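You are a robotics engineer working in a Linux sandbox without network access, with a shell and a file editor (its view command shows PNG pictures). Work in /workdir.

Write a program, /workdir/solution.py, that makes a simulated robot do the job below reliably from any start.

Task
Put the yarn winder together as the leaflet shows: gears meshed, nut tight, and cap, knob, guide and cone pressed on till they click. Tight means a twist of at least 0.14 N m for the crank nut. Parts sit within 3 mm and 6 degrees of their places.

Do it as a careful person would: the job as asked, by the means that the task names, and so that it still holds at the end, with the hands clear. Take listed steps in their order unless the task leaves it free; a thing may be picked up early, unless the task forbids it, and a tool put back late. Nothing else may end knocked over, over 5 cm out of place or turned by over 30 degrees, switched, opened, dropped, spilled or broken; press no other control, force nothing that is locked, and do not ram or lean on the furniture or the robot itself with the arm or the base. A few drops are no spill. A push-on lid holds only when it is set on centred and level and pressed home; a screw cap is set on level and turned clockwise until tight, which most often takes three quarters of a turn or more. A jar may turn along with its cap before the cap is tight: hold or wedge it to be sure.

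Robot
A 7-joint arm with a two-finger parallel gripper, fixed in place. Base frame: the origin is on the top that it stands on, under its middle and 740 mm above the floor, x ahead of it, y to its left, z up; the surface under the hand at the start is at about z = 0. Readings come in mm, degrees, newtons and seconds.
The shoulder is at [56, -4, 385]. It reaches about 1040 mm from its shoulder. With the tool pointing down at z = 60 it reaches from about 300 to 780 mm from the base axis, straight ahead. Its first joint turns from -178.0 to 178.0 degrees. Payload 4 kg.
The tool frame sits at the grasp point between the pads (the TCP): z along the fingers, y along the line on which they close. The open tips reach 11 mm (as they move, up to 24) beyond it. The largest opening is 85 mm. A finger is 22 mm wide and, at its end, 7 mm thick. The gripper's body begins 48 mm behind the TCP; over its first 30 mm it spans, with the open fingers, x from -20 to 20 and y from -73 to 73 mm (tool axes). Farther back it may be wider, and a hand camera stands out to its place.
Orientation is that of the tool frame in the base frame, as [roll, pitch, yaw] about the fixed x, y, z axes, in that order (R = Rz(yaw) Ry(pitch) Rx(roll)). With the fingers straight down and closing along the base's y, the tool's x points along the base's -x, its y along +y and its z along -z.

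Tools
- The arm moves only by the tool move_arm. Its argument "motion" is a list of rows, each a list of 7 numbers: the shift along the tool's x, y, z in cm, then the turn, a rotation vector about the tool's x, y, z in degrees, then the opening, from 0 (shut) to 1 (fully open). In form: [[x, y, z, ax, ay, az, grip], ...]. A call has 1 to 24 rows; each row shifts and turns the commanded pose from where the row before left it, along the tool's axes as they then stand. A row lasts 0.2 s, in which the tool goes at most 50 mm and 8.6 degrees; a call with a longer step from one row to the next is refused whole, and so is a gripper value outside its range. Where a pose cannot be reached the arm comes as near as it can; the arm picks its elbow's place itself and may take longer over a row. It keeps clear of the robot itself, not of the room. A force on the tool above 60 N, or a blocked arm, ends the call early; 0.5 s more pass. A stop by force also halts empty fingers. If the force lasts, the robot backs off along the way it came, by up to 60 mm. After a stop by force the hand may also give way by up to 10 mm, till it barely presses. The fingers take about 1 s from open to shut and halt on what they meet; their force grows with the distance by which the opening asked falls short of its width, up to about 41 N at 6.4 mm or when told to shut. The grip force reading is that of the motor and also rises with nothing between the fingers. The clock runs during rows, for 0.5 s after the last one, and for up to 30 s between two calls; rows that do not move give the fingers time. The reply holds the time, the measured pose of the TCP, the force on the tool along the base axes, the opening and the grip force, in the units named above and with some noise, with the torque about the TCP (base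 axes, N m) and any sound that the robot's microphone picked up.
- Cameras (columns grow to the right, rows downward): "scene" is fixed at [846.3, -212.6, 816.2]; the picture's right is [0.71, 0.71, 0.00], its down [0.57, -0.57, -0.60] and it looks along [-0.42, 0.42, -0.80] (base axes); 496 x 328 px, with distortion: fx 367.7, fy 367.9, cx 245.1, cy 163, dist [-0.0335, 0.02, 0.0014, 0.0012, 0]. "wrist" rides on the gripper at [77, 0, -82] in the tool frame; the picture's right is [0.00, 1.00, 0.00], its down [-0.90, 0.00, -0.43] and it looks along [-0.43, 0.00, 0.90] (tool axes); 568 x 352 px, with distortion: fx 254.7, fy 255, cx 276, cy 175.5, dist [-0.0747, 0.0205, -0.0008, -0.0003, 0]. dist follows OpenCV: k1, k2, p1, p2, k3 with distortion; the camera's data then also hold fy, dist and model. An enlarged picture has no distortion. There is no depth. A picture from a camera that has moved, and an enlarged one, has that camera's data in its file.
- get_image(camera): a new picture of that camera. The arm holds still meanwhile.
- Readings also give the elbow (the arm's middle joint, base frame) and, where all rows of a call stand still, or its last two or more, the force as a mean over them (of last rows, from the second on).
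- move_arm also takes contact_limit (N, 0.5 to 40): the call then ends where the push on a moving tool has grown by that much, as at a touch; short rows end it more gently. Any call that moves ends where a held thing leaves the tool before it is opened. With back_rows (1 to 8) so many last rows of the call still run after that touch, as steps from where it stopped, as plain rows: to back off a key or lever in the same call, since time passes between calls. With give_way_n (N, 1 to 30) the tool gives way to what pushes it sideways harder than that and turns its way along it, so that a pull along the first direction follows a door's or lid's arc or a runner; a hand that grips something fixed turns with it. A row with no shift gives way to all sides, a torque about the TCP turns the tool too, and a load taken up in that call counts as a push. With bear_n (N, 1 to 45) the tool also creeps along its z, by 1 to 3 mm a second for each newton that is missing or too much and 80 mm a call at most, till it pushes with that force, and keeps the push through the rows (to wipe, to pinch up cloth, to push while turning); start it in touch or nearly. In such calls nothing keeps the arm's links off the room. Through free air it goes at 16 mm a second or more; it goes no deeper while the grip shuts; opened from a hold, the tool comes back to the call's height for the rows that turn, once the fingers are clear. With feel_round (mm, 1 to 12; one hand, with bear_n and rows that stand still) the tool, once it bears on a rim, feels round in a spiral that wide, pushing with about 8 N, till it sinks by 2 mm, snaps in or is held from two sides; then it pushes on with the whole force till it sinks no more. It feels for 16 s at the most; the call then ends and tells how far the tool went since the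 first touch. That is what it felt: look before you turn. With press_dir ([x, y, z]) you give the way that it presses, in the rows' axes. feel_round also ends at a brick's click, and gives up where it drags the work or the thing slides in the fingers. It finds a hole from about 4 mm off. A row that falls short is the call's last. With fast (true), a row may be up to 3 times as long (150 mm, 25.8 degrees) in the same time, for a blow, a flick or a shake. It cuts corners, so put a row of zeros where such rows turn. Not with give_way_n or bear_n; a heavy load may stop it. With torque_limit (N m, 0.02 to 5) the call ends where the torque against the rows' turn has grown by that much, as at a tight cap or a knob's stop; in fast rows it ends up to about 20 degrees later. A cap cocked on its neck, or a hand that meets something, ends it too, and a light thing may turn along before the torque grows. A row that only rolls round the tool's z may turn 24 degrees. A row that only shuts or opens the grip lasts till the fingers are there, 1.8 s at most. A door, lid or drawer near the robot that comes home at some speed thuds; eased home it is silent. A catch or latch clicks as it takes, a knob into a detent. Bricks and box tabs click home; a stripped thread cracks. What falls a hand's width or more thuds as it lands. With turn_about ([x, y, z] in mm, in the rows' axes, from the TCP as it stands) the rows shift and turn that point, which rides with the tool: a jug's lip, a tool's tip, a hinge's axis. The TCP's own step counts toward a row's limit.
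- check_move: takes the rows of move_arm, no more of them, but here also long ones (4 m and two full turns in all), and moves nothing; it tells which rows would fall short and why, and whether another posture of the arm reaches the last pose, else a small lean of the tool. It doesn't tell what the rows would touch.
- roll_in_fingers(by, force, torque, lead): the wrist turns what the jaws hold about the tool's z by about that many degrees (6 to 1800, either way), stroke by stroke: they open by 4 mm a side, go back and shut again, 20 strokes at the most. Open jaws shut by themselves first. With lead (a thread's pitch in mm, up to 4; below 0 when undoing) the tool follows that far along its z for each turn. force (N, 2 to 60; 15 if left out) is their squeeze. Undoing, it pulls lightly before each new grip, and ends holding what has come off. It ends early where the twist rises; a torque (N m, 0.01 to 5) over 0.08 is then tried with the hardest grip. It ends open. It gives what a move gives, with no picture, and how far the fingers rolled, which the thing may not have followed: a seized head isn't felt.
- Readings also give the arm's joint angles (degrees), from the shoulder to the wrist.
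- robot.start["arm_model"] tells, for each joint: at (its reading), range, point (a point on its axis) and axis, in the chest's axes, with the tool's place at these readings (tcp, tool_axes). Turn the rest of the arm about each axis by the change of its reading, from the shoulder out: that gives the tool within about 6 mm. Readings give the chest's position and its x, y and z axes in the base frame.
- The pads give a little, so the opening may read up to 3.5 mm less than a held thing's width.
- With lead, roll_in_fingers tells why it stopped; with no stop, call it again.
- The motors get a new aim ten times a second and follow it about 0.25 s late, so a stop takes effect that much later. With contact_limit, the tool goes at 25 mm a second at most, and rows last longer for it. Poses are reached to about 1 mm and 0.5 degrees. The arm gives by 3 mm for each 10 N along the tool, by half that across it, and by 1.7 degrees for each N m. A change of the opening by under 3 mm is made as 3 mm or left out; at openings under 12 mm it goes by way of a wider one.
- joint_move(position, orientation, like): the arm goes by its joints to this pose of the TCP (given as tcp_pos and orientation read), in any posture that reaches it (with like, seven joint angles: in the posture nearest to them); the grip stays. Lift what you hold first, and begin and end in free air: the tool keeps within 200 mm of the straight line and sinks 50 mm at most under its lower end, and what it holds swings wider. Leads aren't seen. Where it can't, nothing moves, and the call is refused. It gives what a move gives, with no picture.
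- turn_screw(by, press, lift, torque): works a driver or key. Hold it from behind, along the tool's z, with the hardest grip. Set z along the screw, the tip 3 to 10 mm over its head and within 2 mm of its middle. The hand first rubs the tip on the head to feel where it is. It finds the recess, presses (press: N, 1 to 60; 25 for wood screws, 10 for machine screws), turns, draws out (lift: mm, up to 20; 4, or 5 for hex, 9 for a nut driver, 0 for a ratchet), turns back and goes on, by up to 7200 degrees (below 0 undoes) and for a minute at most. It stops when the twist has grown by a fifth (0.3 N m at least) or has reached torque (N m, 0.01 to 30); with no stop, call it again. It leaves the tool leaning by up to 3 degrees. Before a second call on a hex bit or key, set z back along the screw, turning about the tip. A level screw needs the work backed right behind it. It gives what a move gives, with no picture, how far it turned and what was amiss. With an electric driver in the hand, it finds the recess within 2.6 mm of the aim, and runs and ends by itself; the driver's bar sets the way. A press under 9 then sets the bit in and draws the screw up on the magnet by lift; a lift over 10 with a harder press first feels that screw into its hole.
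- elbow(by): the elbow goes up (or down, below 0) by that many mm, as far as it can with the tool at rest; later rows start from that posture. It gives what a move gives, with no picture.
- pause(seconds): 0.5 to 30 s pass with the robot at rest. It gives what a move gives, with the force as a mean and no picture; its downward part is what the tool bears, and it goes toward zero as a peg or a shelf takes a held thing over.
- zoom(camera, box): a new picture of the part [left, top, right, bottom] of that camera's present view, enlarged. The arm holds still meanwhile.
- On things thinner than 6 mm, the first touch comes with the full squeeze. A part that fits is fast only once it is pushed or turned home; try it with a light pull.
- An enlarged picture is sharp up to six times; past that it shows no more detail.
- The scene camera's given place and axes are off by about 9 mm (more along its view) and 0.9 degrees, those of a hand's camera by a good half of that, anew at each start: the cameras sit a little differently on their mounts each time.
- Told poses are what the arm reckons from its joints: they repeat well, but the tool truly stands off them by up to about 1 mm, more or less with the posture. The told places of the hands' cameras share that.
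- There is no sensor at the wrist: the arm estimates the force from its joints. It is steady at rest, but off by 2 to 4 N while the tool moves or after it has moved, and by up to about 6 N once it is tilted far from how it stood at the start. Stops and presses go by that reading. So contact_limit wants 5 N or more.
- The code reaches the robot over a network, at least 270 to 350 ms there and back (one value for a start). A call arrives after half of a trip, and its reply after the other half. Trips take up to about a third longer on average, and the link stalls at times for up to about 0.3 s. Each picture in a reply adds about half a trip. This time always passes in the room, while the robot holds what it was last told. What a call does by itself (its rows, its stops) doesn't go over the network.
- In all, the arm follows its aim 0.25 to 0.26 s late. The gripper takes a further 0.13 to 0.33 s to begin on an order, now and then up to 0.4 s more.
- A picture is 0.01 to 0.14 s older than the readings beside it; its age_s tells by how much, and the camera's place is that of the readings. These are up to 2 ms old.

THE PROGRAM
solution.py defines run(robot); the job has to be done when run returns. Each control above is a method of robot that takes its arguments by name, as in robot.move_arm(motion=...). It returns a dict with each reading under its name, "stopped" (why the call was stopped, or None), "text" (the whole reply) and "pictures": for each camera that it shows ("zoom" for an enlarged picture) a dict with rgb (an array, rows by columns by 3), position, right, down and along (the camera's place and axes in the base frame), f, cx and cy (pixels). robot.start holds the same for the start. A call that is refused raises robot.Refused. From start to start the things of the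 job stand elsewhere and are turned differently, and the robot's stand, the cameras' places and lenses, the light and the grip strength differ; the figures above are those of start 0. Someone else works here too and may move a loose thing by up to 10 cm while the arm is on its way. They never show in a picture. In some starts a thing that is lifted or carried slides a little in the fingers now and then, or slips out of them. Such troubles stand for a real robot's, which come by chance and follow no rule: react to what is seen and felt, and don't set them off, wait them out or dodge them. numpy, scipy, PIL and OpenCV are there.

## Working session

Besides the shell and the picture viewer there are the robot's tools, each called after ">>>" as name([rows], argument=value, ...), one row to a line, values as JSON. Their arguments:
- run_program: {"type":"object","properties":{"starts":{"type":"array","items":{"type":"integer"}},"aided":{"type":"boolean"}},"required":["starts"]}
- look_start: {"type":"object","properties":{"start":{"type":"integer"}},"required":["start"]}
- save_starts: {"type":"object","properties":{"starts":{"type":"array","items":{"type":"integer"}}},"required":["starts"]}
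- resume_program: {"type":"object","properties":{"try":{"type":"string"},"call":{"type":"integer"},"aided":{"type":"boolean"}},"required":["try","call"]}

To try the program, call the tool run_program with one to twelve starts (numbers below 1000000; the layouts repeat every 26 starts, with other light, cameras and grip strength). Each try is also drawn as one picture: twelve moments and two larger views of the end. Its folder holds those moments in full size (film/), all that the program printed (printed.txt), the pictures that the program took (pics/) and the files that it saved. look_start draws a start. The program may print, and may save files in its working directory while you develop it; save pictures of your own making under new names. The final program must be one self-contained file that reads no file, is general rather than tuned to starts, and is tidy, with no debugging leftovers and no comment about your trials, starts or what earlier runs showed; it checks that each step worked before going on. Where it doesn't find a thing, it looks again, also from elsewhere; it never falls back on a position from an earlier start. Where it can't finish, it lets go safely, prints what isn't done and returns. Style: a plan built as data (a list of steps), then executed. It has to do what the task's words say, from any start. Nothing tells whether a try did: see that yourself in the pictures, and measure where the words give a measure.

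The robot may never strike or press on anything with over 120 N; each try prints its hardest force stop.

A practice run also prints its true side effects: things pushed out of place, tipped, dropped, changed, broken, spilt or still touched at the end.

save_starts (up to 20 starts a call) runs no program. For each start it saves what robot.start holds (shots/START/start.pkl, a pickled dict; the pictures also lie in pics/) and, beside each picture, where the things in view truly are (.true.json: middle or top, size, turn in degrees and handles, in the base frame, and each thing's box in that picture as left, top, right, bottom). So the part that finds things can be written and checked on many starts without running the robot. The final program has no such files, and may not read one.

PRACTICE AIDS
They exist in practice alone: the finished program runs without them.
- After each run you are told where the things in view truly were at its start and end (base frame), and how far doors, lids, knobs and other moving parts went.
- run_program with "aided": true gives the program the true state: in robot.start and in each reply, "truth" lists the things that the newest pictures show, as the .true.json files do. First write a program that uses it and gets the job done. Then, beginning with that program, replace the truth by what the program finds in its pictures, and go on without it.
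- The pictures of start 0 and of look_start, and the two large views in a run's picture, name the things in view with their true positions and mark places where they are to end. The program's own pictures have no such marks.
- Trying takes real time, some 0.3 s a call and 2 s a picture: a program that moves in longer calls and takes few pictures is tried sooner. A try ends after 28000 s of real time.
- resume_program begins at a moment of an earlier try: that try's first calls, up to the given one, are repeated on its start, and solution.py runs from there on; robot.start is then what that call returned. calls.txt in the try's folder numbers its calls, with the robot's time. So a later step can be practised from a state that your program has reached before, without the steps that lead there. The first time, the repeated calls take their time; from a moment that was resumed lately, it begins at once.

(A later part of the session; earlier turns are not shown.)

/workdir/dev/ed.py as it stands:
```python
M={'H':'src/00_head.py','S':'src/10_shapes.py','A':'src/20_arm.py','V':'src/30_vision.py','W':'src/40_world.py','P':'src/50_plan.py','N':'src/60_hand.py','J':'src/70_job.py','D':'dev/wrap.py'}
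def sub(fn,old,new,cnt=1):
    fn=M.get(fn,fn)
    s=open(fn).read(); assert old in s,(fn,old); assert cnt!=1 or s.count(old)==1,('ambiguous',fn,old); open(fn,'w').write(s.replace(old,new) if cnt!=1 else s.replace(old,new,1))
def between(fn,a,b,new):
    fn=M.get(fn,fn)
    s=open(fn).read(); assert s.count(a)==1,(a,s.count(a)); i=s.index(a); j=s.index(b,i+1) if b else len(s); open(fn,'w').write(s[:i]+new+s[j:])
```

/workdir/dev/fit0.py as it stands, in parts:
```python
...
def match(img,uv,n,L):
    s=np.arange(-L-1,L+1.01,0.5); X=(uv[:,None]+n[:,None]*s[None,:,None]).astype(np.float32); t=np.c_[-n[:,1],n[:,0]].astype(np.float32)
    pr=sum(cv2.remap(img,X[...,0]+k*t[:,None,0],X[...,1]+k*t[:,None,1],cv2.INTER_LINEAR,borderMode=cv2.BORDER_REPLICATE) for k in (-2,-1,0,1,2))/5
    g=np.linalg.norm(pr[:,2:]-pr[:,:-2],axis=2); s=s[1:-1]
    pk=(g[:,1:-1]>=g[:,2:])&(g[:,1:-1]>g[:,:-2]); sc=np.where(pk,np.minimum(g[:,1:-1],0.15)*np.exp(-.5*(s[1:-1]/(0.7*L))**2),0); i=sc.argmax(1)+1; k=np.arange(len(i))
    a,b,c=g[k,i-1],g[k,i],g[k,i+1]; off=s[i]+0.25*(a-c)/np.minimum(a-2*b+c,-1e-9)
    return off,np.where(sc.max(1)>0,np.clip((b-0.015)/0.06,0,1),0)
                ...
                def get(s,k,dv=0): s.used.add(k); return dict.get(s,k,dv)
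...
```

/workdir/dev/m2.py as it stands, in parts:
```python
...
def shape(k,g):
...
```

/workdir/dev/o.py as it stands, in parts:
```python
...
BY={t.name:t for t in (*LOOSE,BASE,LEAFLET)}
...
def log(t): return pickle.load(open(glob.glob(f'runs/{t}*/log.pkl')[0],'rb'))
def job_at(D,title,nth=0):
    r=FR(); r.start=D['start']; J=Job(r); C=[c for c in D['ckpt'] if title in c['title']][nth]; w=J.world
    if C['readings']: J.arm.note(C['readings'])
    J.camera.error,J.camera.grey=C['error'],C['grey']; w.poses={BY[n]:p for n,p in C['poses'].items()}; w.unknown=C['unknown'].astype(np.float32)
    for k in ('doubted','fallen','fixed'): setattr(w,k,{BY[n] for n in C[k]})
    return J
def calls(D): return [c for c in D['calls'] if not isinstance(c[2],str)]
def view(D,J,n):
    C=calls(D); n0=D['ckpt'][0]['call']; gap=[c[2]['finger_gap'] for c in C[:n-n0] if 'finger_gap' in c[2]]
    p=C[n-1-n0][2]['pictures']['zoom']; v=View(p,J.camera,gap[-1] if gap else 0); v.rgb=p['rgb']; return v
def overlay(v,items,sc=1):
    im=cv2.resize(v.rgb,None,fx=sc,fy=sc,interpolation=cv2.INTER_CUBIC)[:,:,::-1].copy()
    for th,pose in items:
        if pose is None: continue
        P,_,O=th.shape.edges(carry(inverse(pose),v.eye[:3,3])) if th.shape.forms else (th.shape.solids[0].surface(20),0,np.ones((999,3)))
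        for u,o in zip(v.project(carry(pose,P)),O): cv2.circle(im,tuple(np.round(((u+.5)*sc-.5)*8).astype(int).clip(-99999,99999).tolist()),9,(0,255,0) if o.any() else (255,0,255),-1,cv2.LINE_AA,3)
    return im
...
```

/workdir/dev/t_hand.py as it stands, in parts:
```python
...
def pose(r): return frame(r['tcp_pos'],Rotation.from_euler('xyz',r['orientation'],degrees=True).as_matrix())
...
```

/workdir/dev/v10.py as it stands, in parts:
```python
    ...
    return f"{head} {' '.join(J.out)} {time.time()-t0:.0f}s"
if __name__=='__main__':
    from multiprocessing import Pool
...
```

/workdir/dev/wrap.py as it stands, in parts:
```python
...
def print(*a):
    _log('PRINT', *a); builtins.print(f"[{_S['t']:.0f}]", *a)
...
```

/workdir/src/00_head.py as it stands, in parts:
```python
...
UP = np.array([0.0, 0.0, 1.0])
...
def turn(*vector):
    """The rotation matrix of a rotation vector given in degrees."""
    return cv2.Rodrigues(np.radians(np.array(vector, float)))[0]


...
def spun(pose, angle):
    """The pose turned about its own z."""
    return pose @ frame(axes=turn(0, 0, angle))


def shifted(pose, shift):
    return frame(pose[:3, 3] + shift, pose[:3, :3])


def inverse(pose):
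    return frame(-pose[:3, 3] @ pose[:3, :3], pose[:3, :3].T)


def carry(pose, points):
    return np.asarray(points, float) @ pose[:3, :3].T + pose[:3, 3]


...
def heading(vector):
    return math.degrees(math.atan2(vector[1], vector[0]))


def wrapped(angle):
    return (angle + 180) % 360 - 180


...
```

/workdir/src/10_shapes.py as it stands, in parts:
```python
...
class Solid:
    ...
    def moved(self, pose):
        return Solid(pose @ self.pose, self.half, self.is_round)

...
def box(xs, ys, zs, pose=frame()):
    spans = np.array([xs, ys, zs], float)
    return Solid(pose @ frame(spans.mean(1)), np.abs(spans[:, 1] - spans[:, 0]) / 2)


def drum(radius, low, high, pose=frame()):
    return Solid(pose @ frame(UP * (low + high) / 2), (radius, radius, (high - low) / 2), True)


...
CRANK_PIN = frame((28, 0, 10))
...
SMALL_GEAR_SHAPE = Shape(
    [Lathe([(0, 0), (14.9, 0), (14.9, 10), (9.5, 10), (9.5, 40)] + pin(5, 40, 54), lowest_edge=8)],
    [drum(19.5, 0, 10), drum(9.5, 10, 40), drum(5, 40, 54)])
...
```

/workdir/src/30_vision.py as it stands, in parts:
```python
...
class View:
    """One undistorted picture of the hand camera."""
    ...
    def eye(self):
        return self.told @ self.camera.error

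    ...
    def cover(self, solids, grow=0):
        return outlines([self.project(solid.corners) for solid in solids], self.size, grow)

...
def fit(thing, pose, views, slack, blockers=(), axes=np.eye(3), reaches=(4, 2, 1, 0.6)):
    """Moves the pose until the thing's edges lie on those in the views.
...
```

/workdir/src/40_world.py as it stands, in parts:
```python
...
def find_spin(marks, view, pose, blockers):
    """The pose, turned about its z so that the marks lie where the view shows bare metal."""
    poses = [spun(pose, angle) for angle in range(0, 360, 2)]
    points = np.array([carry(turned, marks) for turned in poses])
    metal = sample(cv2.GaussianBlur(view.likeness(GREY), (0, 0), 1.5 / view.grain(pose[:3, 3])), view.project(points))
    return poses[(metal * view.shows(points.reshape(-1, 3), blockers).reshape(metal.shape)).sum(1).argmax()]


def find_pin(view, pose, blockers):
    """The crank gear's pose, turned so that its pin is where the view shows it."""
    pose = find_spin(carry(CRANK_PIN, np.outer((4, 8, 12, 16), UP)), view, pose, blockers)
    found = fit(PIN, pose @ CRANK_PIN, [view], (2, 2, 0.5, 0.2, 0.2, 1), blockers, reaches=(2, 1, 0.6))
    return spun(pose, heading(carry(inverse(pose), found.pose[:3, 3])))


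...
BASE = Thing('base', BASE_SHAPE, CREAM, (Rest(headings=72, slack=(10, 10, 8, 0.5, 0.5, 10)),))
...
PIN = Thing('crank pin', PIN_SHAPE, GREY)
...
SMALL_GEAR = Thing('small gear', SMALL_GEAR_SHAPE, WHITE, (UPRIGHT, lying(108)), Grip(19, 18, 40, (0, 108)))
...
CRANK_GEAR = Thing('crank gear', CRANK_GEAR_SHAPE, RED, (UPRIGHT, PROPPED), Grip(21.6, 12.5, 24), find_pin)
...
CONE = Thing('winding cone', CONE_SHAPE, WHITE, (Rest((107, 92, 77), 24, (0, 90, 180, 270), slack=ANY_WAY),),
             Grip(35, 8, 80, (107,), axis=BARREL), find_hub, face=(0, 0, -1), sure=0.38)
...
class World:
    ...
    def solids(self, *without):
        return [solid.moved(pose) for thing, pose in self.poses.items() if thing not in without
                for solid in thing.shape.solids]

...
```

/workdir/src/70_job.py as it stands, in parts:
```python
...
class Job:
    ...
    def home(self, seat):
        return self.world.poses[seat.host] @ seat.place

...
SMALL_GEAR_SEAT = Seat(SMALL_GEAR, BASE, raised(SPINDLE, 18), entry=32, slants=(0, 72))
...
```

View /workdir/runs/033_start174/film.png

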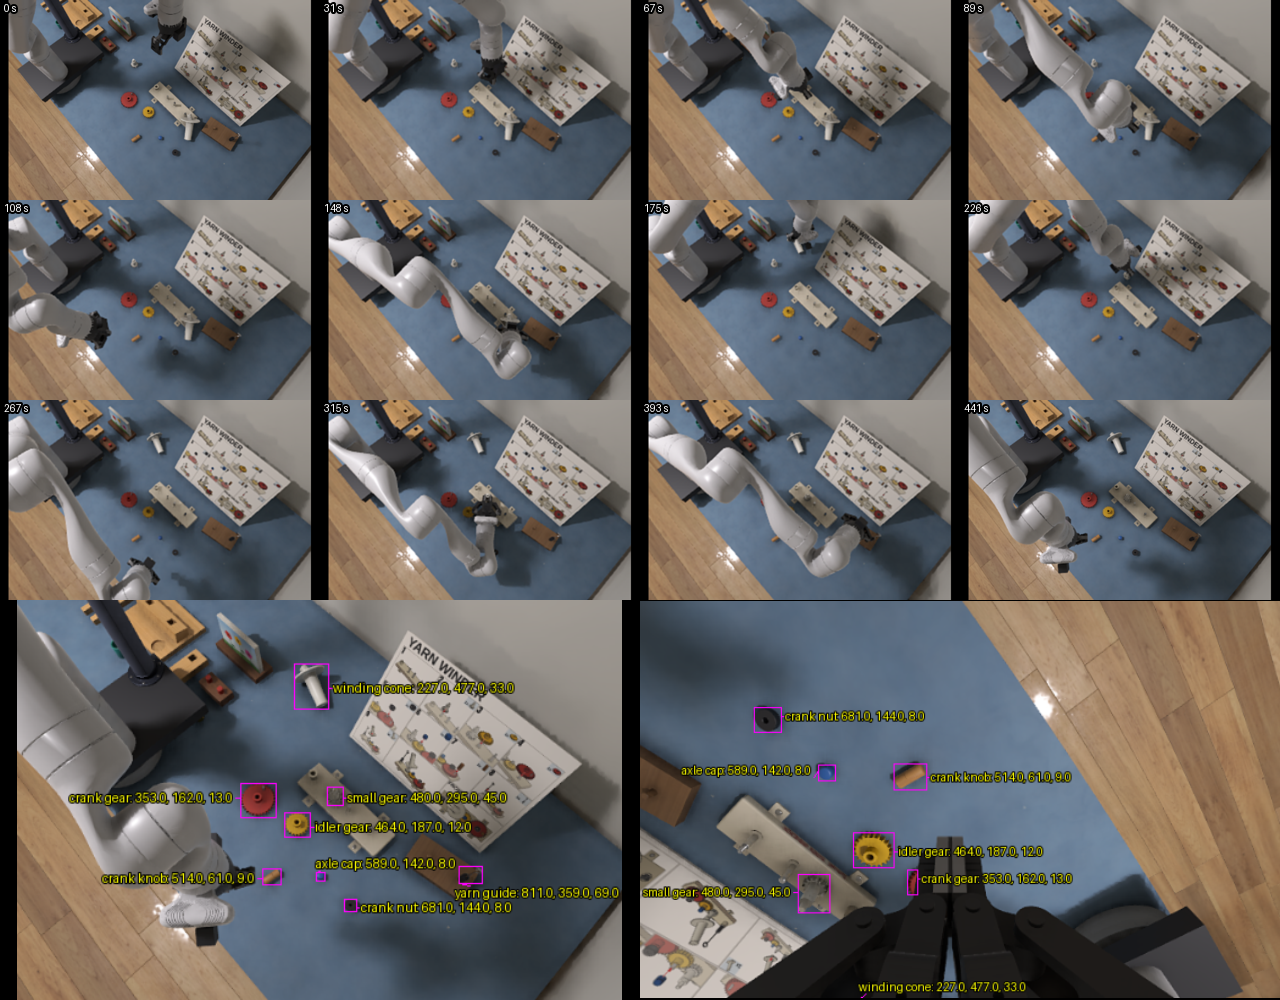

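```bash
cd /workdir && cat dev/o.py; grep -n "calib \|recognise base" runs/033_start174/log.txt | cut -c1-200; grep "calib " runs/033_start1[67]*/log.txt | awk 'NR%3==0' | cut -c1-160; ls runs/033_start174/pics | sed -n '1,200p' | tr '\n' ' ' | cut -c1-900
```

```text
# offline access to a run's log
import sys,pickle,glob,time; sys.path.insert(0,'dev')
exec(''.join(open(f).read() for f in sorted(glob.glob('src/*.py'))))
from fit0 import grid as mont
np.set_printoptions(precision=2,suppress=True,linewidth=200)
BY={t.name:t for t in (*LOOSE,BASE,LEAFLET)}
class FR:
    class Refused(Exception): pass
def log(t): return pickle.load(open(glob.glob(f'runs/{t}*/log.pkl')[0],'rb'))
def job_at(D,title,nth=0):
    r=FR(); r.start=D['start']; J=Job(r); C=[c for c in D['ckpt'] if title in c['title']][nth]; w=J.world
    if C['readings']: J.arm.note(C['readings'])
    J.camera.error,J.camera.grey=C['error'],C['grey']; w.poses={BY[n]:p for n,p in C['poses'].items()}; w.unknown=C['unknown'].astype(np.float32)
    for k in ('doubted','fallen','fixed'): setattr(w,k,{BY[n] for n in C[k]})
    return J
def calls(D): return [c for c in D['calls'] if not isinstance(c[2],str)]
def view(D,J,n):
    C=calls(D); n0=D['ckpt'][0]['call']; gap=[c[2]['finger_gap'] for c in C[:n-n0] if 'finger_gap' in c[2]]
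    p=C[n-1-n0][2]['pictures']['zoom']; v=View(p,J.camera,gap[-1] if gap else 0); v.rgb=p['rgb']; return v
def overlay(v,items,sc=1):
    im=cv2.resize(v.rgb,None,fx=sc,fy=sc,interpolation=cv2.INTER_CUBIC)[:,:,::-1].copy()
    for th,pose in items:
        if pose is None: continue
        P,_,O=th.shape.edges(carry(inverse(pose),v.eye[:3,3])) if th.shape.forms else (th.shape.solids[0].surface(20),0,np.ones((999,3)))
        for u,o in zip(v.project(carry(pose,P)),O): cv2.circle(im,tuple(np.round(((u+.5)*sc-.5)*8).astype(int).clip(-99999,99999).tolist()),9,(0,255,0) if o.any() else (255,0,255),-1,cv2.LINE_AA,3)
    return im
def hmap(room):
    h=room.heights; return cv2.applyColorMap(np.uint8(np.clip(np.where(h<0,0,np.sqrt(np.maximum(h,0))*8+30),0,255)),cv2.COLORMAP_TURBO)[50:790,160:960][::-1,::-1].copy()
def fits(D,lo=0,hi=1e9,name='',cols=5,out='out/a.png',size=300):
    J=job_at(D,'',-1); ims=[]
    for n,nm,pose,score,err in D['fits']:
        if lo<=n<=hi and name in nm:
            J.camera.error=err; im=overlay(view(D,J,n),[(BY[nm],pose)]); im=cv2.resize(im[:,im.shape[1]//2-im.shape[0]//2:][:,:im.shape[0]],(size,size),interpolation=cv2.INTER_AREA)
            cv2.putText(im,f'{n} {nm.split()[-1]} {score:.2f}',(4,size-8),0,.55,(0,255,255),2); ims.append(im)
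    mont(ims,cols,out); print(len(ims))
7:[  13.0 #8] recognise base [466.5 289.8   8. ] s=0.43 sup=107 at [522.8 293.1  25.3] tilt 0.1 
8:[  13.0 #8] recognise base [604.7 289.8   8. ] s=0.45 sup=117 at [514.8 292.6  24.6] tilt 0.0 
9:[  13.0 #8] recognise base [455.3 296.    8. ] s=0.30 sup=42 at [529.  291.   28.2] tilt 0.1 
10:[  13.0 #8] recognise base [610.7 296.    8. ] s=0.47 sup=130 at [514.3 291.9  26.5] tilt 0.1 
11:[  13.0 #8] recognise base [ 696.3 -166.9    8. ] s=0.00 sup=-113 at [ 745.3 -281.5   28. ] tilt 0.0 
17:[  32.2 #13] recognise base [514.3 291.9  28. ] s=0.50 sup=141 at [517.2 292.1  25.5] tilt 0.3 
20:[  44.1 #19] recognise base [514.3 291.9  28. ] s=0.55 sup=167 at [511.9 295.6  27.4] tilt 0.1 
24:[  57.4 #26] recognise base [514.3 291.9  28. ] s=0.52 sup=156 at [516.  296.8  27.7] tilt 0.4 
25:[  57.4 #29] calib [ 1.4 -1.5 -3.8] [-0.01, -0.02, 0.07] base [524.5 294.9  -0.1] -0.25 0.54
26:[  57.4 #29] calib [ 1.5 -1.6 -3.8] [-0.03, -0.05, 0.06] base [524.5 294.9  -0.1] -0.25 0.54
27:[  57.4 #29] calib [ 1.5 -1.6 -3.7] [-0.03, -0.05, 0.05] base [524.5 294.9  -0.1] -0.25 0.54
runs/033_start164/log.txt:[  57.1 #28] calib [ 4.1 -4.6  6.1] [0.49, -0.04, 0.0] base [376.4 295.2   0.2] -0.44 0.3
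runs/033_start165/log.txt:[  56.6 #27] calib [-7.8  1.6 -5.7] [-0.2, 0.1, 0.11] base [574.8 295.2   0.6] 0.1 0.43
runs/033_start166/log.txt:[  60.5 #29] calib [-0.7 -3.1  7.9] [0.21, -0.04, 0.24] base [425.7 295.4   0.5] -0.17 0.32
runs/033_start168/log.txt:[  57.2 #27] calib [ 5.7 -4.8 -2.6] [-0.04, 0.16, -0.21] base [575.  245.6   0.6] 0.14 0.4
runs/033_start169/log.txt:[  54.8 #26] calib [-2.1 -3.   3.2] [0.12, 0.28, 0.12] base [ 544.9 -127.4    0.2] -45.21 0.24
runs/033_start170/log.txt:[  59.6 #29] calib [-0.9  0.3 -1.7] [-0.07, -0.28, -0.04] base [425.6 294.5   0.5] 0.28 0.35
runs/033_start172/log.txt:[  57.0 #27] calib [ 1.8 -3.   4.4] [-0.02, 0.24, 0.24] base [475.  294.9  -0. ] 0.36 0.23
runs/033_start173/log.txt:[  55.3 #27] calib [ 3.6 -7.1  3.9] [-0.25, 0.39, 0.27] base [473.6 -57.2   0.1] -45.24 0.36
runs/033_start174/log.txt:[  57.4 #29] calib [ 1.5 -1.6 -3.7] [-0.03, -0.05, 0.05] base [524.5 294.9  -0.1] -0.25 0.54
runs/033_start175/log.txt:[  61.5 #28] calib [-2.7  1.3  0.6] [0.25, -0.22, -0.06] base [524.7 244.4  -0.1] -0.19 0.23
runs/033_start176/log.txt:[  63.0 #30] calib [4.  0.1 1.5] [-0.05, 0.44, 0.07] base [524.5 244.9   0.1] 0.08 0.34
runs/033_start178/log.txt:[  61.5 #29] calib [-2.1 -3.1  0.5] [0.1, -0.08, -0.19] base [475.6 293.9   0.4] -0.44 0.32
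000_scene.json 000_scene.png 000_wrist.json 000_wrist.png 003_zoom.json 003_zoom.png 006_zoom.json 006_zoom.png 009_zoom.json 009_zoom.png 016_zoom.json 016_zoom.png 017_zoom.json 017_zoom.png 018_zoom.json 018_zoom.png 019_zoom.json 019_zoom.png 023_zoom.json 023_zoom.png 024_zoom.json 024_zoom.png 025_zoom.json 025_zoom.png 026_zoom.json 026_zoom.png 031_zoom.json 031_zoom.png 033_zoom.json 033_zoom.png 034_zoom.json 034_zoom.png 035_zoom.json 035_zoom.png 036_zoom.json 036_zoom.png 038_zoom.json 038_zoom.png 039_zoom.json 039_zoom.png 040_zoom.json 040_zoom.png 041_zoom.json 041_zoom.png 042_zoom.json 042_zoom.png 044_zoom.json 044_zoom.png 048_zoom.json 048_zoom.png 049_zoom.json 049_zoom.png 050_zoom.json 050_zoom.png 051_zoom.json 051_zoom.png 052_zoom.json 052_zoom.png 057_zoom.json 057_zoom.png 058_zoom.json 058_zoom.png 060_zoom.json 060_zoom.png 061_zoom.json 061_zoom.png 065_z
```

```bash
cd /workdir && sed -n '/===== press on the knob/,/===== press in the guide/p' runs/033_start168/log.txt | cut -c1-200 | grep -v "joint 0" | head -90
```

```text
[ 519.3 #165] ===== press on the knob cpu 53
[ 519.3 #165] look for crank gear [643.1 244.4  30.7] 230.0
[ 524.0 #167]     move_ 2  [633.7 226.8 170.1] tilt 15 F [-0.6 -1.1 -0.2] g 0.0  
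[ 524.0 #168] inspect crank knob
[ 524.0 #168] look for crank knob [823.7 166.1   8.4] 230.0
[ 529.3 #170]     move_ 2  [803.5 160.6 147.5] tilt 15 F [ 0.5 -2.4 -1.1] g 0.0  
[ 529.3 #171] recognise crank knob [823.7 166.1   8.4] s=0.97 sup=45 at [823.1 166.2   8.5] tilt 89.5 err [ 0.1  1.2 -0.5] ttilt 90
[ 529.3 #172] TAKE crank knob cost 110 width 17 tilts 36 54 to [536.  76.   0.] hold [-19.7   0.   37.2]
[ 554.3 #175]     move_ 2  [791.3 129.2  73.3] tilt 35 F [-0.1 -2.6 -0.9] g 26.1  
[ 554.3 #176] measure crank knob s=0.96 sup=41 at [823.2 166.8   8.6] tilt 89.3 err [ 0.2  1.8 -0.4] ttilt 90 moved [0.06, 0.5, 0.05] [-0.2  0.1 -0.1]
[ 556.1 #177]     move_ 2  [797.  136.5  60.5] tilt 35 F [ 1.1 -0.6  0. ] g 26.1  
[ 558.6 #178]     move_ 8 {'contact_limit': 9} [811.8 153.6  28.4] tilt 35 F [ 0.4 -2.  -1.3] g 26.1  
[ 560.3 #179]     move_ 1  [811.8 153.7  28.4] tilt 35 F [ 0.1 -1.9 -1.2] g 16.8  
[ 561.7 #180]     move_ 3  [812.  154.4  52.5] tilt 35 F [ 0.6 -3.4 -2.5] g 16.8  
[ 563.1 #181]     move_ 2  [811.8 153.8  62.1] tilt 35 F [ 0.3 -4.   0.1] g 16.8  
[ 567.2 #182] REFUSED joint_move was refused: it found no way there; nothing moved
[ 577.3 #187]     move_ 2  [517.9  83.1  62.1] tilt 54 F [ 1.2 -5.   1. ] g 16.8  
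[ 578.6 #188]     move_ 2  [518.   82.9  53.5] tilt 54 F [ 0.1 -2.1  2.6] g 16.8  
[ 581.5 #189]     move_ 10 {'contact_limit': 6} [518.   83.2  36.5] tilt 54 F [-0.9 -2.9  2.1] g 16.8  ['stopped in row 10: the force on the tool changed by as much as was asked; the commanded pose no
[ 581.5 #189] let go at [536.5  76.2  -1. ] in base [ -39.  -169.3   -1. ]
[ 583.0 #190]     move_ 3  [517.5  82.6  36.6] tilt 54 F [-0.1 -2.3  2.1] g 16.8  
[ 584.4 #191]     move_ 1  [517.5  82.7  36.5] tilt 54 F [-0.2 -2.4  1.9] g 26.5  
[ 586.7 #192]     move_ 7  [476.2  99.1  68.3] tilt 54 F [ 1.1 -2.8 -0.4] g 26.5  
[ 586.7 #192] inspect crank knob
[ 586.7 #192] look for crank knob [535.9  75.6  19.1] 230.0
[ 597.1 #196]     move_ 2  [518.9  84.8 158.5] tilt 15 F [-0.6 -3.   1. ] g 0.0  
[ 597.1 #197] recognise crank knob [535.9  75.6  19.1] s=0.96 sup=45 at [536.2  76.   20.2] tilt 0.2 err [0.2 1.  0.2] ttilt 0
[ 597.1 #198] TAKE crank knob cost 12 width 17 tilts 0 0 to [667.5 230.6  27.8] hold [ 0.   0.  34.3]
[ 604.5 #200]     move_ 2  [536.4  76.2  89.4] tilt 0 F [-0.3 -1.1 -0.5] g 26.1  
[ 604.5 #201] measure crank knob s=0.98 sup=46 at [535.7  76.2  20.2] tilt 0.2 err [-0.3  1.2  0.2] ttilt 0 moved [-0.51, 0.19, 0.01] [-0.1 -0.1 -0. ]
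[ 606.4 #202]     move_ 2  [535.6  75.9  74.2] tilt 0 F [ 1.  -3.1  0.7] g 26.1  
[ 608.8 #203]     move_ 8 {'contact_limit': 9} [536.3  76.1  34.2] tilt 0 F [ 1.1 -1.7  0.2] g 26.1  
[ 610.5 #204]     move_ 1  [536.3  76.   34.3] tilt 0 F [ 1.1 -1.7  0.5] g 16.8  
[ 611.9 #205]     move_ 3  [535.8  76.1  58.6] tilt 0 F [ 0.5 -1.1 -0.4] g 16.8  
[ 617.7 #208]     move_ 2  [668.4 231.1  92.7] tilt 0 F [ 0.2 -1.9  1.9] g 16.8  
[ 619.0 #209]     move_ 2  [668.1 231.2  84.7] tilt 0 F [-0.8 -1.3 -0.9] g 16.8  
[ 621.3 #210]     move_ 10 {'contact_limit': 8} [668.9 231.4  77.9] tilt 0 F [ 0.7 -1.4 -1.5] g 16.8  ['stopped in row 7: the force on the tool changed by as much as was asked; the commanded pose now 
[ 632.6 #211]     move_ 3 {'bear_n': 10, 'feel_round': 4} [673.7 232.   67. ] tilt 1 F [ 0.8 -2.7  1. ] g 16.8  ['the tool went since the first touch: [4.9, 0.9, -10.6]', 'stopped in row 3: it sank an
[ 632.6 #211] threaded 5.1 off [5.3 0.6]
[ 634.4 #212]     move_ 5  [674.  232.2  66.9] tilt 1 F [-1.3 -3.4  6.1] g 16.8  
[ 636.3 #213]     move_ 5  [674.3 232.3  67.1] tilt 1 F [-2.6 -2.9 10.2] g 16.8  
[ 638.2 #214]     move_ 5  [674.4 232.4  67. ] tilt 1 F [-5.  -3.9 15.9] g 16.8  
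[ 640.0 #215]     move_ 5  [674.4 232.5  66.9] tilt 1 F [-5.1 -4.5 19.9] g 16.8  
[ 641.9 #216]     move_ 5  [674.5 232.5  66.8] tilt 1 F [-7.  -3.8 25.2] g 16.8  
[ 643.8 #217]     move_ 5  [674.5 232.5  66.7] tilt 1 F [-6.9 -5.1 29.3] g 16.8  
[ 645.6 #218]     move_ 5  [674.5 232.5  66.7] tilt 1 F [-8.2 -5.1 34.6] g 16.8  
[ 647.5 #219]     move_ 5  [674.5 232.5  66.6] tilt 1 F [-8.8 -5.2 38.3] g 16.8  
[ 649.4 #220]     move_ 5  [669.1 228.2  70.7] tilt 1 F [-0.9 -1.4  0.8] g 16.8  
[ 649.4 #220] PRINT press on the knob: the crank knob does not click
[ 651.6 #221]     move_ 3  [668.9 227.8 110.5] tilt 1 F [ 1.8 -1.6  0.1] g 16.8  
[ 657.2 #224]     move_ 2  [536.7  92.2  58.2] tilt 0 F [ 0.5 -1.4 -0.4] g 16.8  
[ 658.5 #225]     move_ 2  [536.   91.6  50.2] tilt 0 F [ 0.7 -0.8  1.1] g 16.8  
[ 661.2 #226]     move_ 10 {'contact_limit': 6} [536.6  91.7  34.4] tilt 0 F [-0.5  0.2  2. ] g 16.8  ['stopped in row 9: the force on the tool changed by as much as was asked; the commanded pose now 
[ 661.2 #226] let go at [536.   91.9   0.3] in base [ -39.4 -153.6    0.3]
[ 662.7 #227]     move_ 3  [536.7  91.7  34.4] tilt 0 F [-0.3  0.1  1.6] g 16.8  
[ 664.1 #228]     move_ 1  [536.7  91.7  34.4] tilt 0 F [-0.3  0.2  1.5] g 25.7  
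[ 666.4 #229]     move_ 7  [536.2  91.9  89.5] tilt 0 F [-0.1 -2.4  1.3] g 25.7  
[ 666.4 #229] look for crank gear [643.1 244.4  30.7] 230.0
[ 671.6 #231]     move_ 2  [626.2 253.6 170. ] tilt 15 F [ 0.9 -3.1 -0.8] g 0.0  
[ 671.6 #232] inspect crank knob
[ 671.6 #232] look for crank knob [536.1  91.9  20.3] 230.0
[ 678.7 #234]     move_ 2  [545.3 109.1 159.4] tilt 15 F [ 0.3 -2.5  0.9] g 0.0  
[ 678.7 #235] recognise crank knob [536.1  91.9  20.3] s=0.90 sup=41 at [536.5  91.7  20. ] tilt 0.1 err [-0.5  0.7 -0. ] ttilt 0
[ 678.7 #236] TAKE crank knob cost 12 width 17 tilts 0 0 to [658.7 221.2  27.8] hold [ 0.   0.  34.3]
[ 687.0 #238]     move_ 2  [536.4  91.4  89.2] tilt 0 F [ 1.3 -1.2 -1.2] g 26.1  
[ 687.0 #239] measure crank knob s=0.91 sup=42 at [536.6  91.8  20. ] tilt 0.2 err [-0.4  0.8 -0. ] ttilt 0 moved [0.14, 0.17, 0.01] [ 0.1 -0.1 -0. ]
[ 688.9 #240]     move_ 2  [536.5  91.6  74.3] tilt 0 F [ 0.4 -3.  -0.1] g 26.1  
[ 691.4 #241]     move_ 8 {'contact_limit': 9} [536.7  91.6  34.5] tilt 0 F [-0.1 -0.8 -0.2] g 26.1  
[ 693.0 #242]     move_ 1  [536.4  91.6  34.3] tilt 0 F [ 0.  -0.6 -0.2] g 16.8  
[ 694.5 #243]     move_ 3  [536.3  91.7  58.2] tilt 0 F [ 0.3 -1.1  1. ] g 16.8  
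[ 698.7 #245]     move_ 2  [658.2 221.5  93.1] tilt 0 F [ 0.8 -1.9  0.3] g 16.8  
[ 700.0 #246]     move_ 2  [658.7 221.4  85.2] tilt 0 F [ 0.2 -2.5 -0.3] g 16.8  
[ 702.9 #247]     move_ 10 {'contact_limit': 8} [658.9 221.7  62.8] tilt 0 F [ 0.1 -1.1  3.3] g 16.8  
[ 702.9 #247] threaded 0.7 off [0.3 0.8]
[ 704.7 #248]     move_ 5  [659.2 222.   62.5] tilt 0 F [-1.  -1.5  7.3] g 16.8  
[ 706.6 #249]     move_ 5  [660.  222.6  62.5] tilt 0 F [-2.4 -1.8 12. ] g 16.8  
[ 708.5 #250]     move_ 5  [660.4 223.1  61.5] tilt 0 F [-3.  -2.6 16.2] g 16.8  ['heard: snap']
[ 708.5 #250] let go at [660.6 223.5  27.2] in base [ 85.5 -22.3  27.2]
[ 710.5 #251]     move_ 6  [660.4 223.2  61.6] tilt 0 F [-0.3 -1.7  9.8] g 16.8  
[ 712.4 #252]     move_ 1  [660.4 223.   60.8] tilt 0 F [ 0.4 -3.   1. ] g 25.7  
[ 714.7 #253]     move_ 7  [657.3 221.6 110.3] tilt 0 F [-0.7 -1.8 -0.6] g 25.7  
[ 714.7 #253] ===== press in the guide cpu 73
```

```bash
cd /workdir && cat > /tmp/a.py <<'E'
exec(open('dev/o.py').read())
ims=[]
D=log('033_start168'); J=job_at(D,'knob'); W=J.world
print(heading(W.poses[CRANK_GEAR][:3,0]))
for n in (168,232):
    v=view(D,J,n); p0=W.poses[CRANK_GEAR]; B=W.solids(CRANK_GEAR)
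    p1=find_spin(carry(CRANK_PIN, np.outer((4, 8, 12, 16), UP)), v, p0, B)
    f=fit(PIN, p1 @ CRANK_PIN, [v], (2, 2, 0.5, 0.2, 0.2, 1), B, reaches=(2, 1, 0.6))
    p=find_pin(v,p0,B); print(n,heading(p1[:3,0]),heading(p[:3,0]),f.score,f.support,f.pose[:3,3],(p@CRANK_PIN)[:3,3])
    ims.append(overlay(v,[(PIN,p@CRANK_PIN)]))
D=log('033_start174'); J=job_at(D,'small'); W=J.world
v=view(D,J,155); home=J.home(SMALL_GEAR_SEAT)
ims.append(overlay(v,[(SMALL_GEAR,home)]))
for rise in np.arange(0,32,6):
    f=fit(SMALL_GEAR,shifted(home,UP*rise),[v],(0.5,0.5,4,0.5,0.5,4),W.solids(SMALL_GEAR,CONE)); print(rise,f.score,f.support,f.pose[2,3]-home[2,3])
ims.append(overlay(v,[]))
mont(ims,2,'out/a.png')
E
python3 /tmp/a.py
```

```text
-37.04519163004058
168 -29.04512943309795 -29.451711548033867 0.2890109344111869 3.3815357861481585 [667.33 230.73  27.78] [667.47 230.65  27.78]
232 -57.045392413675536 -55.962254147979834 0.5616577647590323 13.324652825602262 [658.39 221.77  27.78] [658.76 221.21  27.79]
0 0.5334427137828334 47.01640706742501 3.2750976959475437
6 0.5318088071540137 46.771321073102065 3.341495966405244
12 0.04760412466971463 -26.031777174873092 8.84466680066475
18 0.06632199081032743 -23.35905739683023 19.336294120837067
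24 0.09994112406121812 -18.128890266756063 27.322238876554422
30 0.09275119082790255 -19.214570184986712 30.993685749525504
```

View /workdir/out/a.png

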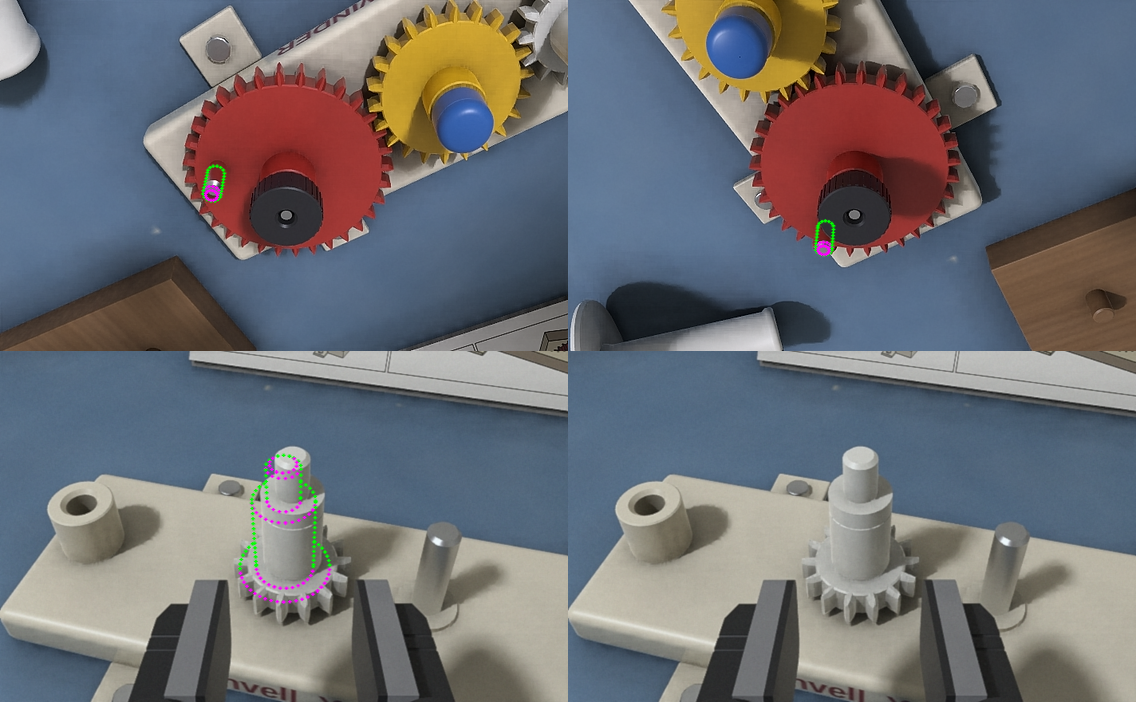

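```bash
cd /workdir && python3 - <<'E'
import glob,re,collections,numpy as np
S=collections.defaultdict(list); F=collections.defaultdict(list)
for f in sorted(glob.glob('runs/02[2-9]_*/log.txt')+glob.glob('runs/03*/log.txt')):
    step=''; felt=None
    for l in open(f):
        if '=====' in l: step=l.split('===== ')[1].split(' cpu')[0]
        m=re.search(r'let go at .* in base \[(.*)\]',l)
        if m: felt=float(m.group(1).split()[-1])
        m=re.search(r'SEEN (.*?) (-?[\d.]+|inf) (.*)',l)
        if m: S[step].append((float(m.group(2)),felt,f.split('/')[1],m.group(3)))
for k,v in S.items():
    a=np.array([x[0] for x in v]); b=np.array([x[1] for x in v])
    print(k,len(v),'seen',np.percentile(a,[0,5,50,95,100]).round(1),'felt',np.percentile(b,[0,5,50,95,100]).round(1), [x for x in v if abs(x[0])>2.2][:6])
# knob offsets
for f in sorted(glob.glob('runs/02[2-9]_*/log.txt')+glob.glob('runs/03*/log.txt')):
    t=open(f).read()
    if '===== press on the knob' in t:
        s=t.split('===== press on the knob')[1].split('=====')[0]
        th=re.findall(r'threaded (\S+) off \[(.*?)\]',s); tk=re.findall(r'TAKE crank knob.* to \[(.*?)\]',s); lg=re.findall(r'let go at \[(.*?)\]',s)
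        if th and lg:
            d=np.array(lg[-1].split(),float)-np.array(tk[-1].split(),float)
            print(f.split('/')[1][4:],len(th),s.count('feel_round'),round(float(np.hypot(*d[:2])),1),end=' | ')
E
```

```text
put on the small gear 60 seen [-1.9 -0.8  0.2  1.1  3.3] felt [16.5 17.8 18.3 18.7 21.8] [(3.3, 21.8, '033_start174', '[480.0, 295.0, 45.0]')]
mesh the idler gear 59 seen [-1.8 -1.2 -0.5  0.3  0.5] felt [16.9 17.6 18.  18.6 22. ] []
mesh the crank gear 59 seen [-1.3 -1.  -0.3  0.4  1.2] felt [17.1 17.6 18.1 18.6 23.7] []
put on the nut 59 seen [-1.  -0.7  0.3  1.7  2.7] felt [46.5 48.2 49.  49.3 49.4] [(2.7, 49.1, '024_start1', '[593.0, 245.0, 56.0]')]
tighten the nut 59 seen [-1.7 -0.5  0.5  1.6  2.9] felt [46.5 48.2 49.  49.3 49.4] [(2.9, 48.3, '023_start21', '[390.0, -27.0, 50.0]')]
start11 1 0 1.9 | start12 1 0 1.6 | start14 1 0 1.4 | start15 1 0 1.6 | start16 1 0 1.6 | start21 1 0 0.8 | start25 1 0 1.9 | start3 1 0 0.9 | start6 1 0 1.5 | start7 1 0 2.5 | start8 1 0 0.9 | start9 1 0 5.0 | start1 1 0 3.0 | start17 1 0 0.6 | start18 1 0 3.2 | start19 1 0 2.0 | start20 1 0 4.2 | start22 1 0 1.6 | start24 1 0 0.9 | start5 1 0 1.4 | start78 1 0 1.7 | start8 1 0 1.6 | start80 1 0 1.6 | start82 1 1 1.7 | start101 1 0 1.4 | start104 1 0 1.0 | start107 1 0 2.2 | start112 1 0 1.3 | start125 1 1 2.0 | start129 1 0 2.6 | start136 1 0 1.4 | start85 1 0 2.0 | start88 1 0 0.8 | start91 1 0 1.8 | start92 1 0 1.1 | start99 1 0 1.6 | start137 1 0 1.6 | start138 1 0 1.0 | start141 1 1 2.4 | start142 1 0 2.4 | start151 1 0 0.3 | start152 1 0 1.4 | start153 1 0 1.4 | start154 1 0 0.9 | start159 1 0 1.4 | start160 1 0 1.6 | start163 1 0 1.2 | start164 1 1 0.7 | start165 1 0 1.9 | start166 1 0 2.3 | start168 2 1 3.0 | start169 1 0 1.6 | start170 1 0 1.3 | start172 1 0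 2.1 | start173 1 0 1.2 | start175 1 0 1.7 | start176 1 0 2.5 | start178 1 0 1.0 | 
```

```bash
cd /workdir && cat > /tmp/a.py <<'E'
exec(open('dev/o.py').read())
import re
out=[]
for f in sorted(glob.glob('runs/02[2-9]_*/log.pkl')+glob.glob('runs/03[013]*/log.pkl')):
    D=pickle.load(open(f,'rb')); C=[c for c in D['ckpt'] if 'knob' in c['title']]
    if not C or D['ckpt'][0]['call']: continue
    J=job_at(D,'knob'); n=C[0]['call']; cs=calls(D)
    k=next(i for i in range(n,len(cs)) if cs[i][0]=='zoom')
    tr=[t for t in cs[k][2].get('truth',[]) if t['name']=='crank gear']
    if not tr: continue
    v=view(D,J,k+1); W=J.world
    out.append(dict(f=f.split('/')[1],pic=cs[k][2]['pictures']['zoom'],gap=0,place=J.camera.place,error=J.camera.error,grey=J.camera.grey,poses={t.name:p for t,p in W.poses.items()},truth=tr[0]))
pickle.dump(out,open('out/pins.pkl','wb')); print(len(out),out[0]['truth'])
E
python3 /tmp/a.py; cat > dev/v11.py <<'E'
exec(open('dev/o.py').read())
import types
P=pickle.load(open('out/pins.pkl','rb'))
def load(d):
    cam=types.SimpleNamespace(place=d['place'],error=d['error'],grey=d['grey']); v=View(d['pic'],cam,0); v.rgb=d['pic']['rgb']
    B=[s.moved(p) for n,p in d['poses'].items() if n!='crank gear' for s in BY[n].shape.solids]
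    return v,d['poses']['crank gear'],B
def report(fn):
    E=[];A=[]
    for d in P:
        v,p,B=load(d); q=fn(v,p,B); t=d['truth']['turn'] if 'turn' in d['truth'] else d['truth']['yaw']
        E.append(wrapped(heading(q[:3,0])-t)); A.append(wrapped(heading(v.eye[:3,3]-p[:3,3])-t))
    E=np.array(E); print('rms',E.std().round(2),'mean',E.mean().round(2),'max',np.abs(E).max().round(1),[(P[i]['f'][4:],E[i].round(1),round(A[i])) for i in np.argsort(-np.abs(E))[:8]]); return E,np.array(A)
if __name__=='__main__':
    E,A=report(find_pin)
    for lo,hi in ((0,45),(45,135),(135,181)): m=(np.abs(A)>=lo)&(np.abs(A)<hi); print(lo,hi,m.sum(),np.sqrt((E[m]**2).mean()))
    print([round(wrapped(heading(d['poses']['crank gear'][:3,0])-d['truth'].get('turn',0))) for d in P])
E
python3 dev/v11.py
```

```text
69 {'name': 'crank gear', 'centre': [493.0, 245.0, 31.0], 'size': [84.0, 84.0, 26.0], 'yaw': -53.0, 'tilt': 0, 'foot_top_z': [18.0, 44.0]}
rms 2.08 mean 0.41 max 7.5 [('start168', np.float64(7.5), -86), ('start164', np.float64(7.3), -76), ('start125', np.float64(-6.6), 90), ('start141', np.float64(5.1), -75), ('start7', np.float64(-4.6), 80), ('start16', np.float64(3.5), -72), ('start15', np.float64(3.4), -84), ('start20', np.float64(2.9), -85)]
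0 45 11 1.0745616850074564
45 135 41 2.6304768804924095
135 181 17 0.9264892091181443
[-53, -45, -98, -45, -180, -98, -45, -45, -45, 180, -45, -45, -37, -45, -45, -45, -180, -45, -37, -45, -172, -37, -37, -37, -38, -37, -45, -37, -45, -151, -45, -45, -37, -45, -45, -82, -45, -44, -37, 180, -37, -45, -171, -45, -90, -45, 180, -172, -37, -45, -45, -172, -37, -82, -127, -37, -45, 180, -46, -45, -37, -37, -82, -45, -45, -75, -45, -45, -45]
```

```bash
cd /workdir && cat > /tmp/a.py <<'E'
__name__='x'
exec(open('dev/v11.py').read())
def mk(hs,angs,slack=(2,2,0.5,0.2,0.2,1),reaches=(2,1,0.6)):
    def f(view,pose,blockers):
        pose = find_spin(carry(CRANK_PIN, np.outer(hs, UP)), view, pose, blockers)
        found = max((fit(PIN, spun(pose,a) @ CRANK_PIN, [view], slack, blockers, reaches=reaches) for a in angs),key=lambda f:f.support)
        return spun(pose, heading(carry(inverse(pose), found.pose[:3, 3])))
    return f
for hs,angs in (((4,8,12,16),(0,)),((4,8,12,16),range(-12,13,4)),((4,8,12,16,16,16),(0,)),((4,8,12,16,16,16),range(-12,13,4)),((4,8,12,16),range(-12,13,3))):
    t=time.time(); report(mk(hs,angs)); print(round(time.time()-t,1))
E
OMP_NUM_THREADS=1 python3 /tmp/a.py | sed 's/np.float64//g'
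```

```text
rms 2.08 mean 0.41 max 7.5 [('start168', (7.5), -86), ('start164', (7.3), -76), ('start125', (-6.6), 90), ('start141', (5.1), -75), ('start7', (-4.6), 80), ('start16', (3.5), -72), ('start15', (3.4), -84), ('start20', (2.9), -85)]
6.8
rms 1.25 mean 0.03 max 3.0 [('start164', (3.0), -76), ('start20', (2.9), -85), ('start151', (2.8), -98), ('start168', (2.6), -86), ('start129', (-2.5), -83), ('start101', (-2.2), -128), ('start0', (-2.1), -76), ('start91', (2.0), 0)]
23.3
rms 4.13 mean 0.7 max 31.6 [('start24', (31.6), -158), ('start11', (10.5), 166), ('start164', (3.1), -76), ('start151', (2.7), -98), ('start20', (2.6), -85), ('start168', (2.5), -86), ('start129', (-2.3), -83), ('start0', (-2.2), -76)]
7.8
rms 2.54 mean 0.31 max 18.5 [('start24', (18.5), -158), ('start164', (3.4), -76), ('start151', (2.9), -98), ('start20', (2.9), -85), ('start129', (-2.5), -83), ('start168', (2.5), -86), ('start101', (-2.2), -128), ('start0', (-2.2), -76)]
24.5
rms 1.24 mean 0.04 max 3.1 [('start164', (3.1), -76), ('start20', (2.9), -85), ('start151', (2.8), -98), ('start168', (2.5), -86), ('start129', (-2.4), -83), ('start0', (-2.2), -76), ('start91', (2.2), 0), ('start11', (-2.0), 166)]
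28.2
```

```bash
cd /workdir && python3 - <<'E'
import glob,re,numpy as np
for f in sorted(glob.glob('runs/0[123]*/log.txt')):
    L=open(f).read().split('\n'); 
    for i,l in enumerate(L):
        if 'slipped out' in l and 'PRINT' in l:
            j=max([k for k in range(i) if 'TAKE' in L[k]],default=None)
            if j is None: continue
            P=[(float(m.group(1)),m.group(2),np.array(m.group(3).split(),float),float(m.group(4))) for x in L[j:i] if (m:=re.match(r'\[\s*([\d.]+) #\d+\]\s+(joint|move_).*?\[([-\d. ]+)\] tilt.* g ([\d.]+)',x))]
            g=next(k for k in range(2,len(P)) if P[k][3]<P[k-1][3]-4)
            tgt=np.array(re.search(r'to \[(.*?)\]',L[j]).group(1).split(),float)
            path=sum(np.linalg.norm(P[k+1][2]-P[k][2]) for k in range(g,len(P)-1))
            print(f.split('/')[1],l.split(': the ')[1][:12],'dt',round(P[-1][0]-P[g][0],1),'path',round(path),'from pick',round(np.linalg.norm((P[-1][2]-P[g][2])[:2])),'rise',round(P[-1][2][2]-P[g][2][2]),'to target',round(np.linalg.norm((P[-1][2]-tgt)[:2])),P[-1][1])
E
```

```text
023_start21 crank knob s dt 6.6 path 289 from pick 224 rise 73 to target 106 joint
024_start24 crank knob s dt 13.2 path 214 from pick 165 rise 106 to target 200 joint
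030_start85 crank gear s dt 3.5 path 124 from pick 35 rise 117 to target 253 joint
031_start137 idler gear s dt 5.7 path 210 from pick 159 rise 31 to target 195 joint
031_start137 idler gear s dt 3.7 path 96 from pick 70 rise 45 to target 294 joint
031_start141 crank gear s dt 2.6 path 24 from pick 0 rise 24 to target 218 joint
031_start153 crank gear s dt 3.0 path 25 from pick 0 rise 25 to target 308 joint
031_start156 axle cap sli dt 4.6 path 80 from pick 1 rise 80 to target 305 joint
031_start160 crank knob s dt 6.6 path 412 from pick 347 rise 69 to target 73 joint
031_start160 crank knob s dt 6.9 path 108 from pick 7 rise 95 to target 255 joint
031_start160 crank knob s dt 10.2 path 337 from pick 234 rise 64 to target 68 joint
031_start160 winding cone dt 5.3 path 110 from pick 84 rise 42 to target 168 joint
032_start156 axle cap sli dt 8.3 path 154 from pick 37 rise 39 to target 32 joint
033_start164 crank gear s dt 3.7 path 36 from pick 10 rise 29 to target 143 joint
033_start174 small gear s dt 5.0 path 203 from pick 149 rise 55 to target 116 joint
```

```bash
cd /workdir && python3 - <<'E'
import sys; sys.path.insert(0,'dev')
from ed import *
sub('W',"""    found = fit(PIN, pose @ CRANK_PIN, [view], (2, 2, 0.5, 0.2, 0.2, 1), blockers, reaches=(2, 1, 0.6))
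    return spun(pose, heading(carry(inverse(pose), found.pose[:3, 3])))
""","""    found = max((fit(PIN, spun(pose, angle) @ CRANK_PIN, [view], (2, 2, 0.5, 0.2, 0.2, 1), blockers, reaches=(2, 1, 0.6))
                 for angle in range(-12, 13, 4)), key=lambda find: find.support)
    return spun(pose, heading(carry(inverse(pose), found.pose[:3, 3])))
""")
E
cat > /tmp/a.py <<'E'
exec(open('dev/o.py').read())
R=[]
for f in sorted(glob.glob('runs/03[013]*/log.pkl')):
    D=pickle.load(open(f,'rb')); C=[c for c in D['ckpt'] if 'idler' in c['title']]
    if not C: continue
    J=job_at(D,'idler'); W=J.world; v=view(D,J,C[0]['call'])
    ax=turn(0,0,-55)[:2,:2].astype(np.float32); al,ac=cv2.split(cv2.transform(v.chroma-v.camera.grey,ax.T))
    g=v.cover([s.moved(W.poses[SMALL_GEAR]) for s in (drum(14,0,10),drum(8.5,10,40))])&~v.cover(v.hand,4)
    b=v.cover([box((-130,110),(-33,33),(15,16)).moved(W.poses[BASE])])&~v.cover(v.hand+[s.moved(W.poses[SMALL_GEAR]) for s in SMALL_GEAR_SHAPE.solids],6)
    print(f.split('/')[1],'gear',np.percentile(al[g],[10,50,90]),'base',np.percentile(al[b],[10,50,90]),'light',np.median(v.logs.mean(2)[g]).round(2),np.median(v.logs.mean(2)[b]).round(2))
E
OMP_NUM_THREADS=1 python3 /tmp/a.py | awk 'NR%2'
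```

```text
030_start101 gear [0.01 0.02 0.05] base [0.07 0.09 0.11] light 4.81 4.97
030_start107 gear [0.01 0.02 0.05] base [0.06 0.08 0.11] light 4.75 4.85
030_start125 gear [-0.03  0.04  0.06] base [0.02 0.05 0.11] light 4.87 5.31
030_start136 gear [-0.01  0.05  0.07] base [0.04 0.06 0.12] light 4.82 5.16
030_start88 gear [0.01 0.05 0.06] base [0.02 0.07 0.13] light 4.91 5.16
030_start92 gear [0.02 0.04 0.06] base [0.05 0.07 0.12] light 4.65 4.9
031_start137 gear [-0.01  0.    0.01] base [0.06 0.06 0.07] light 5.26 5.26
031_start141 gear [0.02 0.04 0.06] base [0.06 0.08 0.12] light 4.81 4.99
031_start151 gear [-0.02  0.04  0.06] base [0.03 0.05 0.11] light 4.88 5.3
031_start153 gear [0.01 0.04 0.06] base [0.06 0.08 0.12] light 4.83 5.02
031_start156 gear [-0.01  0.    0.06] base [0.06 0.07 0.1 ] light 5.1 5.13
031_start160 gear [-0.    0.04  0.06] base [0.05 0.06 0.12] light 4.76 5.05
033_start164 gear [-0.01  0.04  0.07] base [0.05 0.07 0.12] light 4.67 4.94
033_start166 gear [0.02 0.05 0.06] base [0.03 0.08 0.12] light 4.62 4.91
033_start169 gear [-0.02  0.05  0.07] base [0.03 0.05 0.13] light 4.83 5.21
033_start172 gear [0.02 0.05 0.07] base [0.05 0.07 0.13] light 4.7 4.92
033_start175 gear [-0.01  0.04  0.06] base [0.05 0.06 0.12] light 4.82 5.2
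033_start178 gear [0.03 0.05 0.06] base [0.06 0.09 0.13] light 4.61 4.8
```

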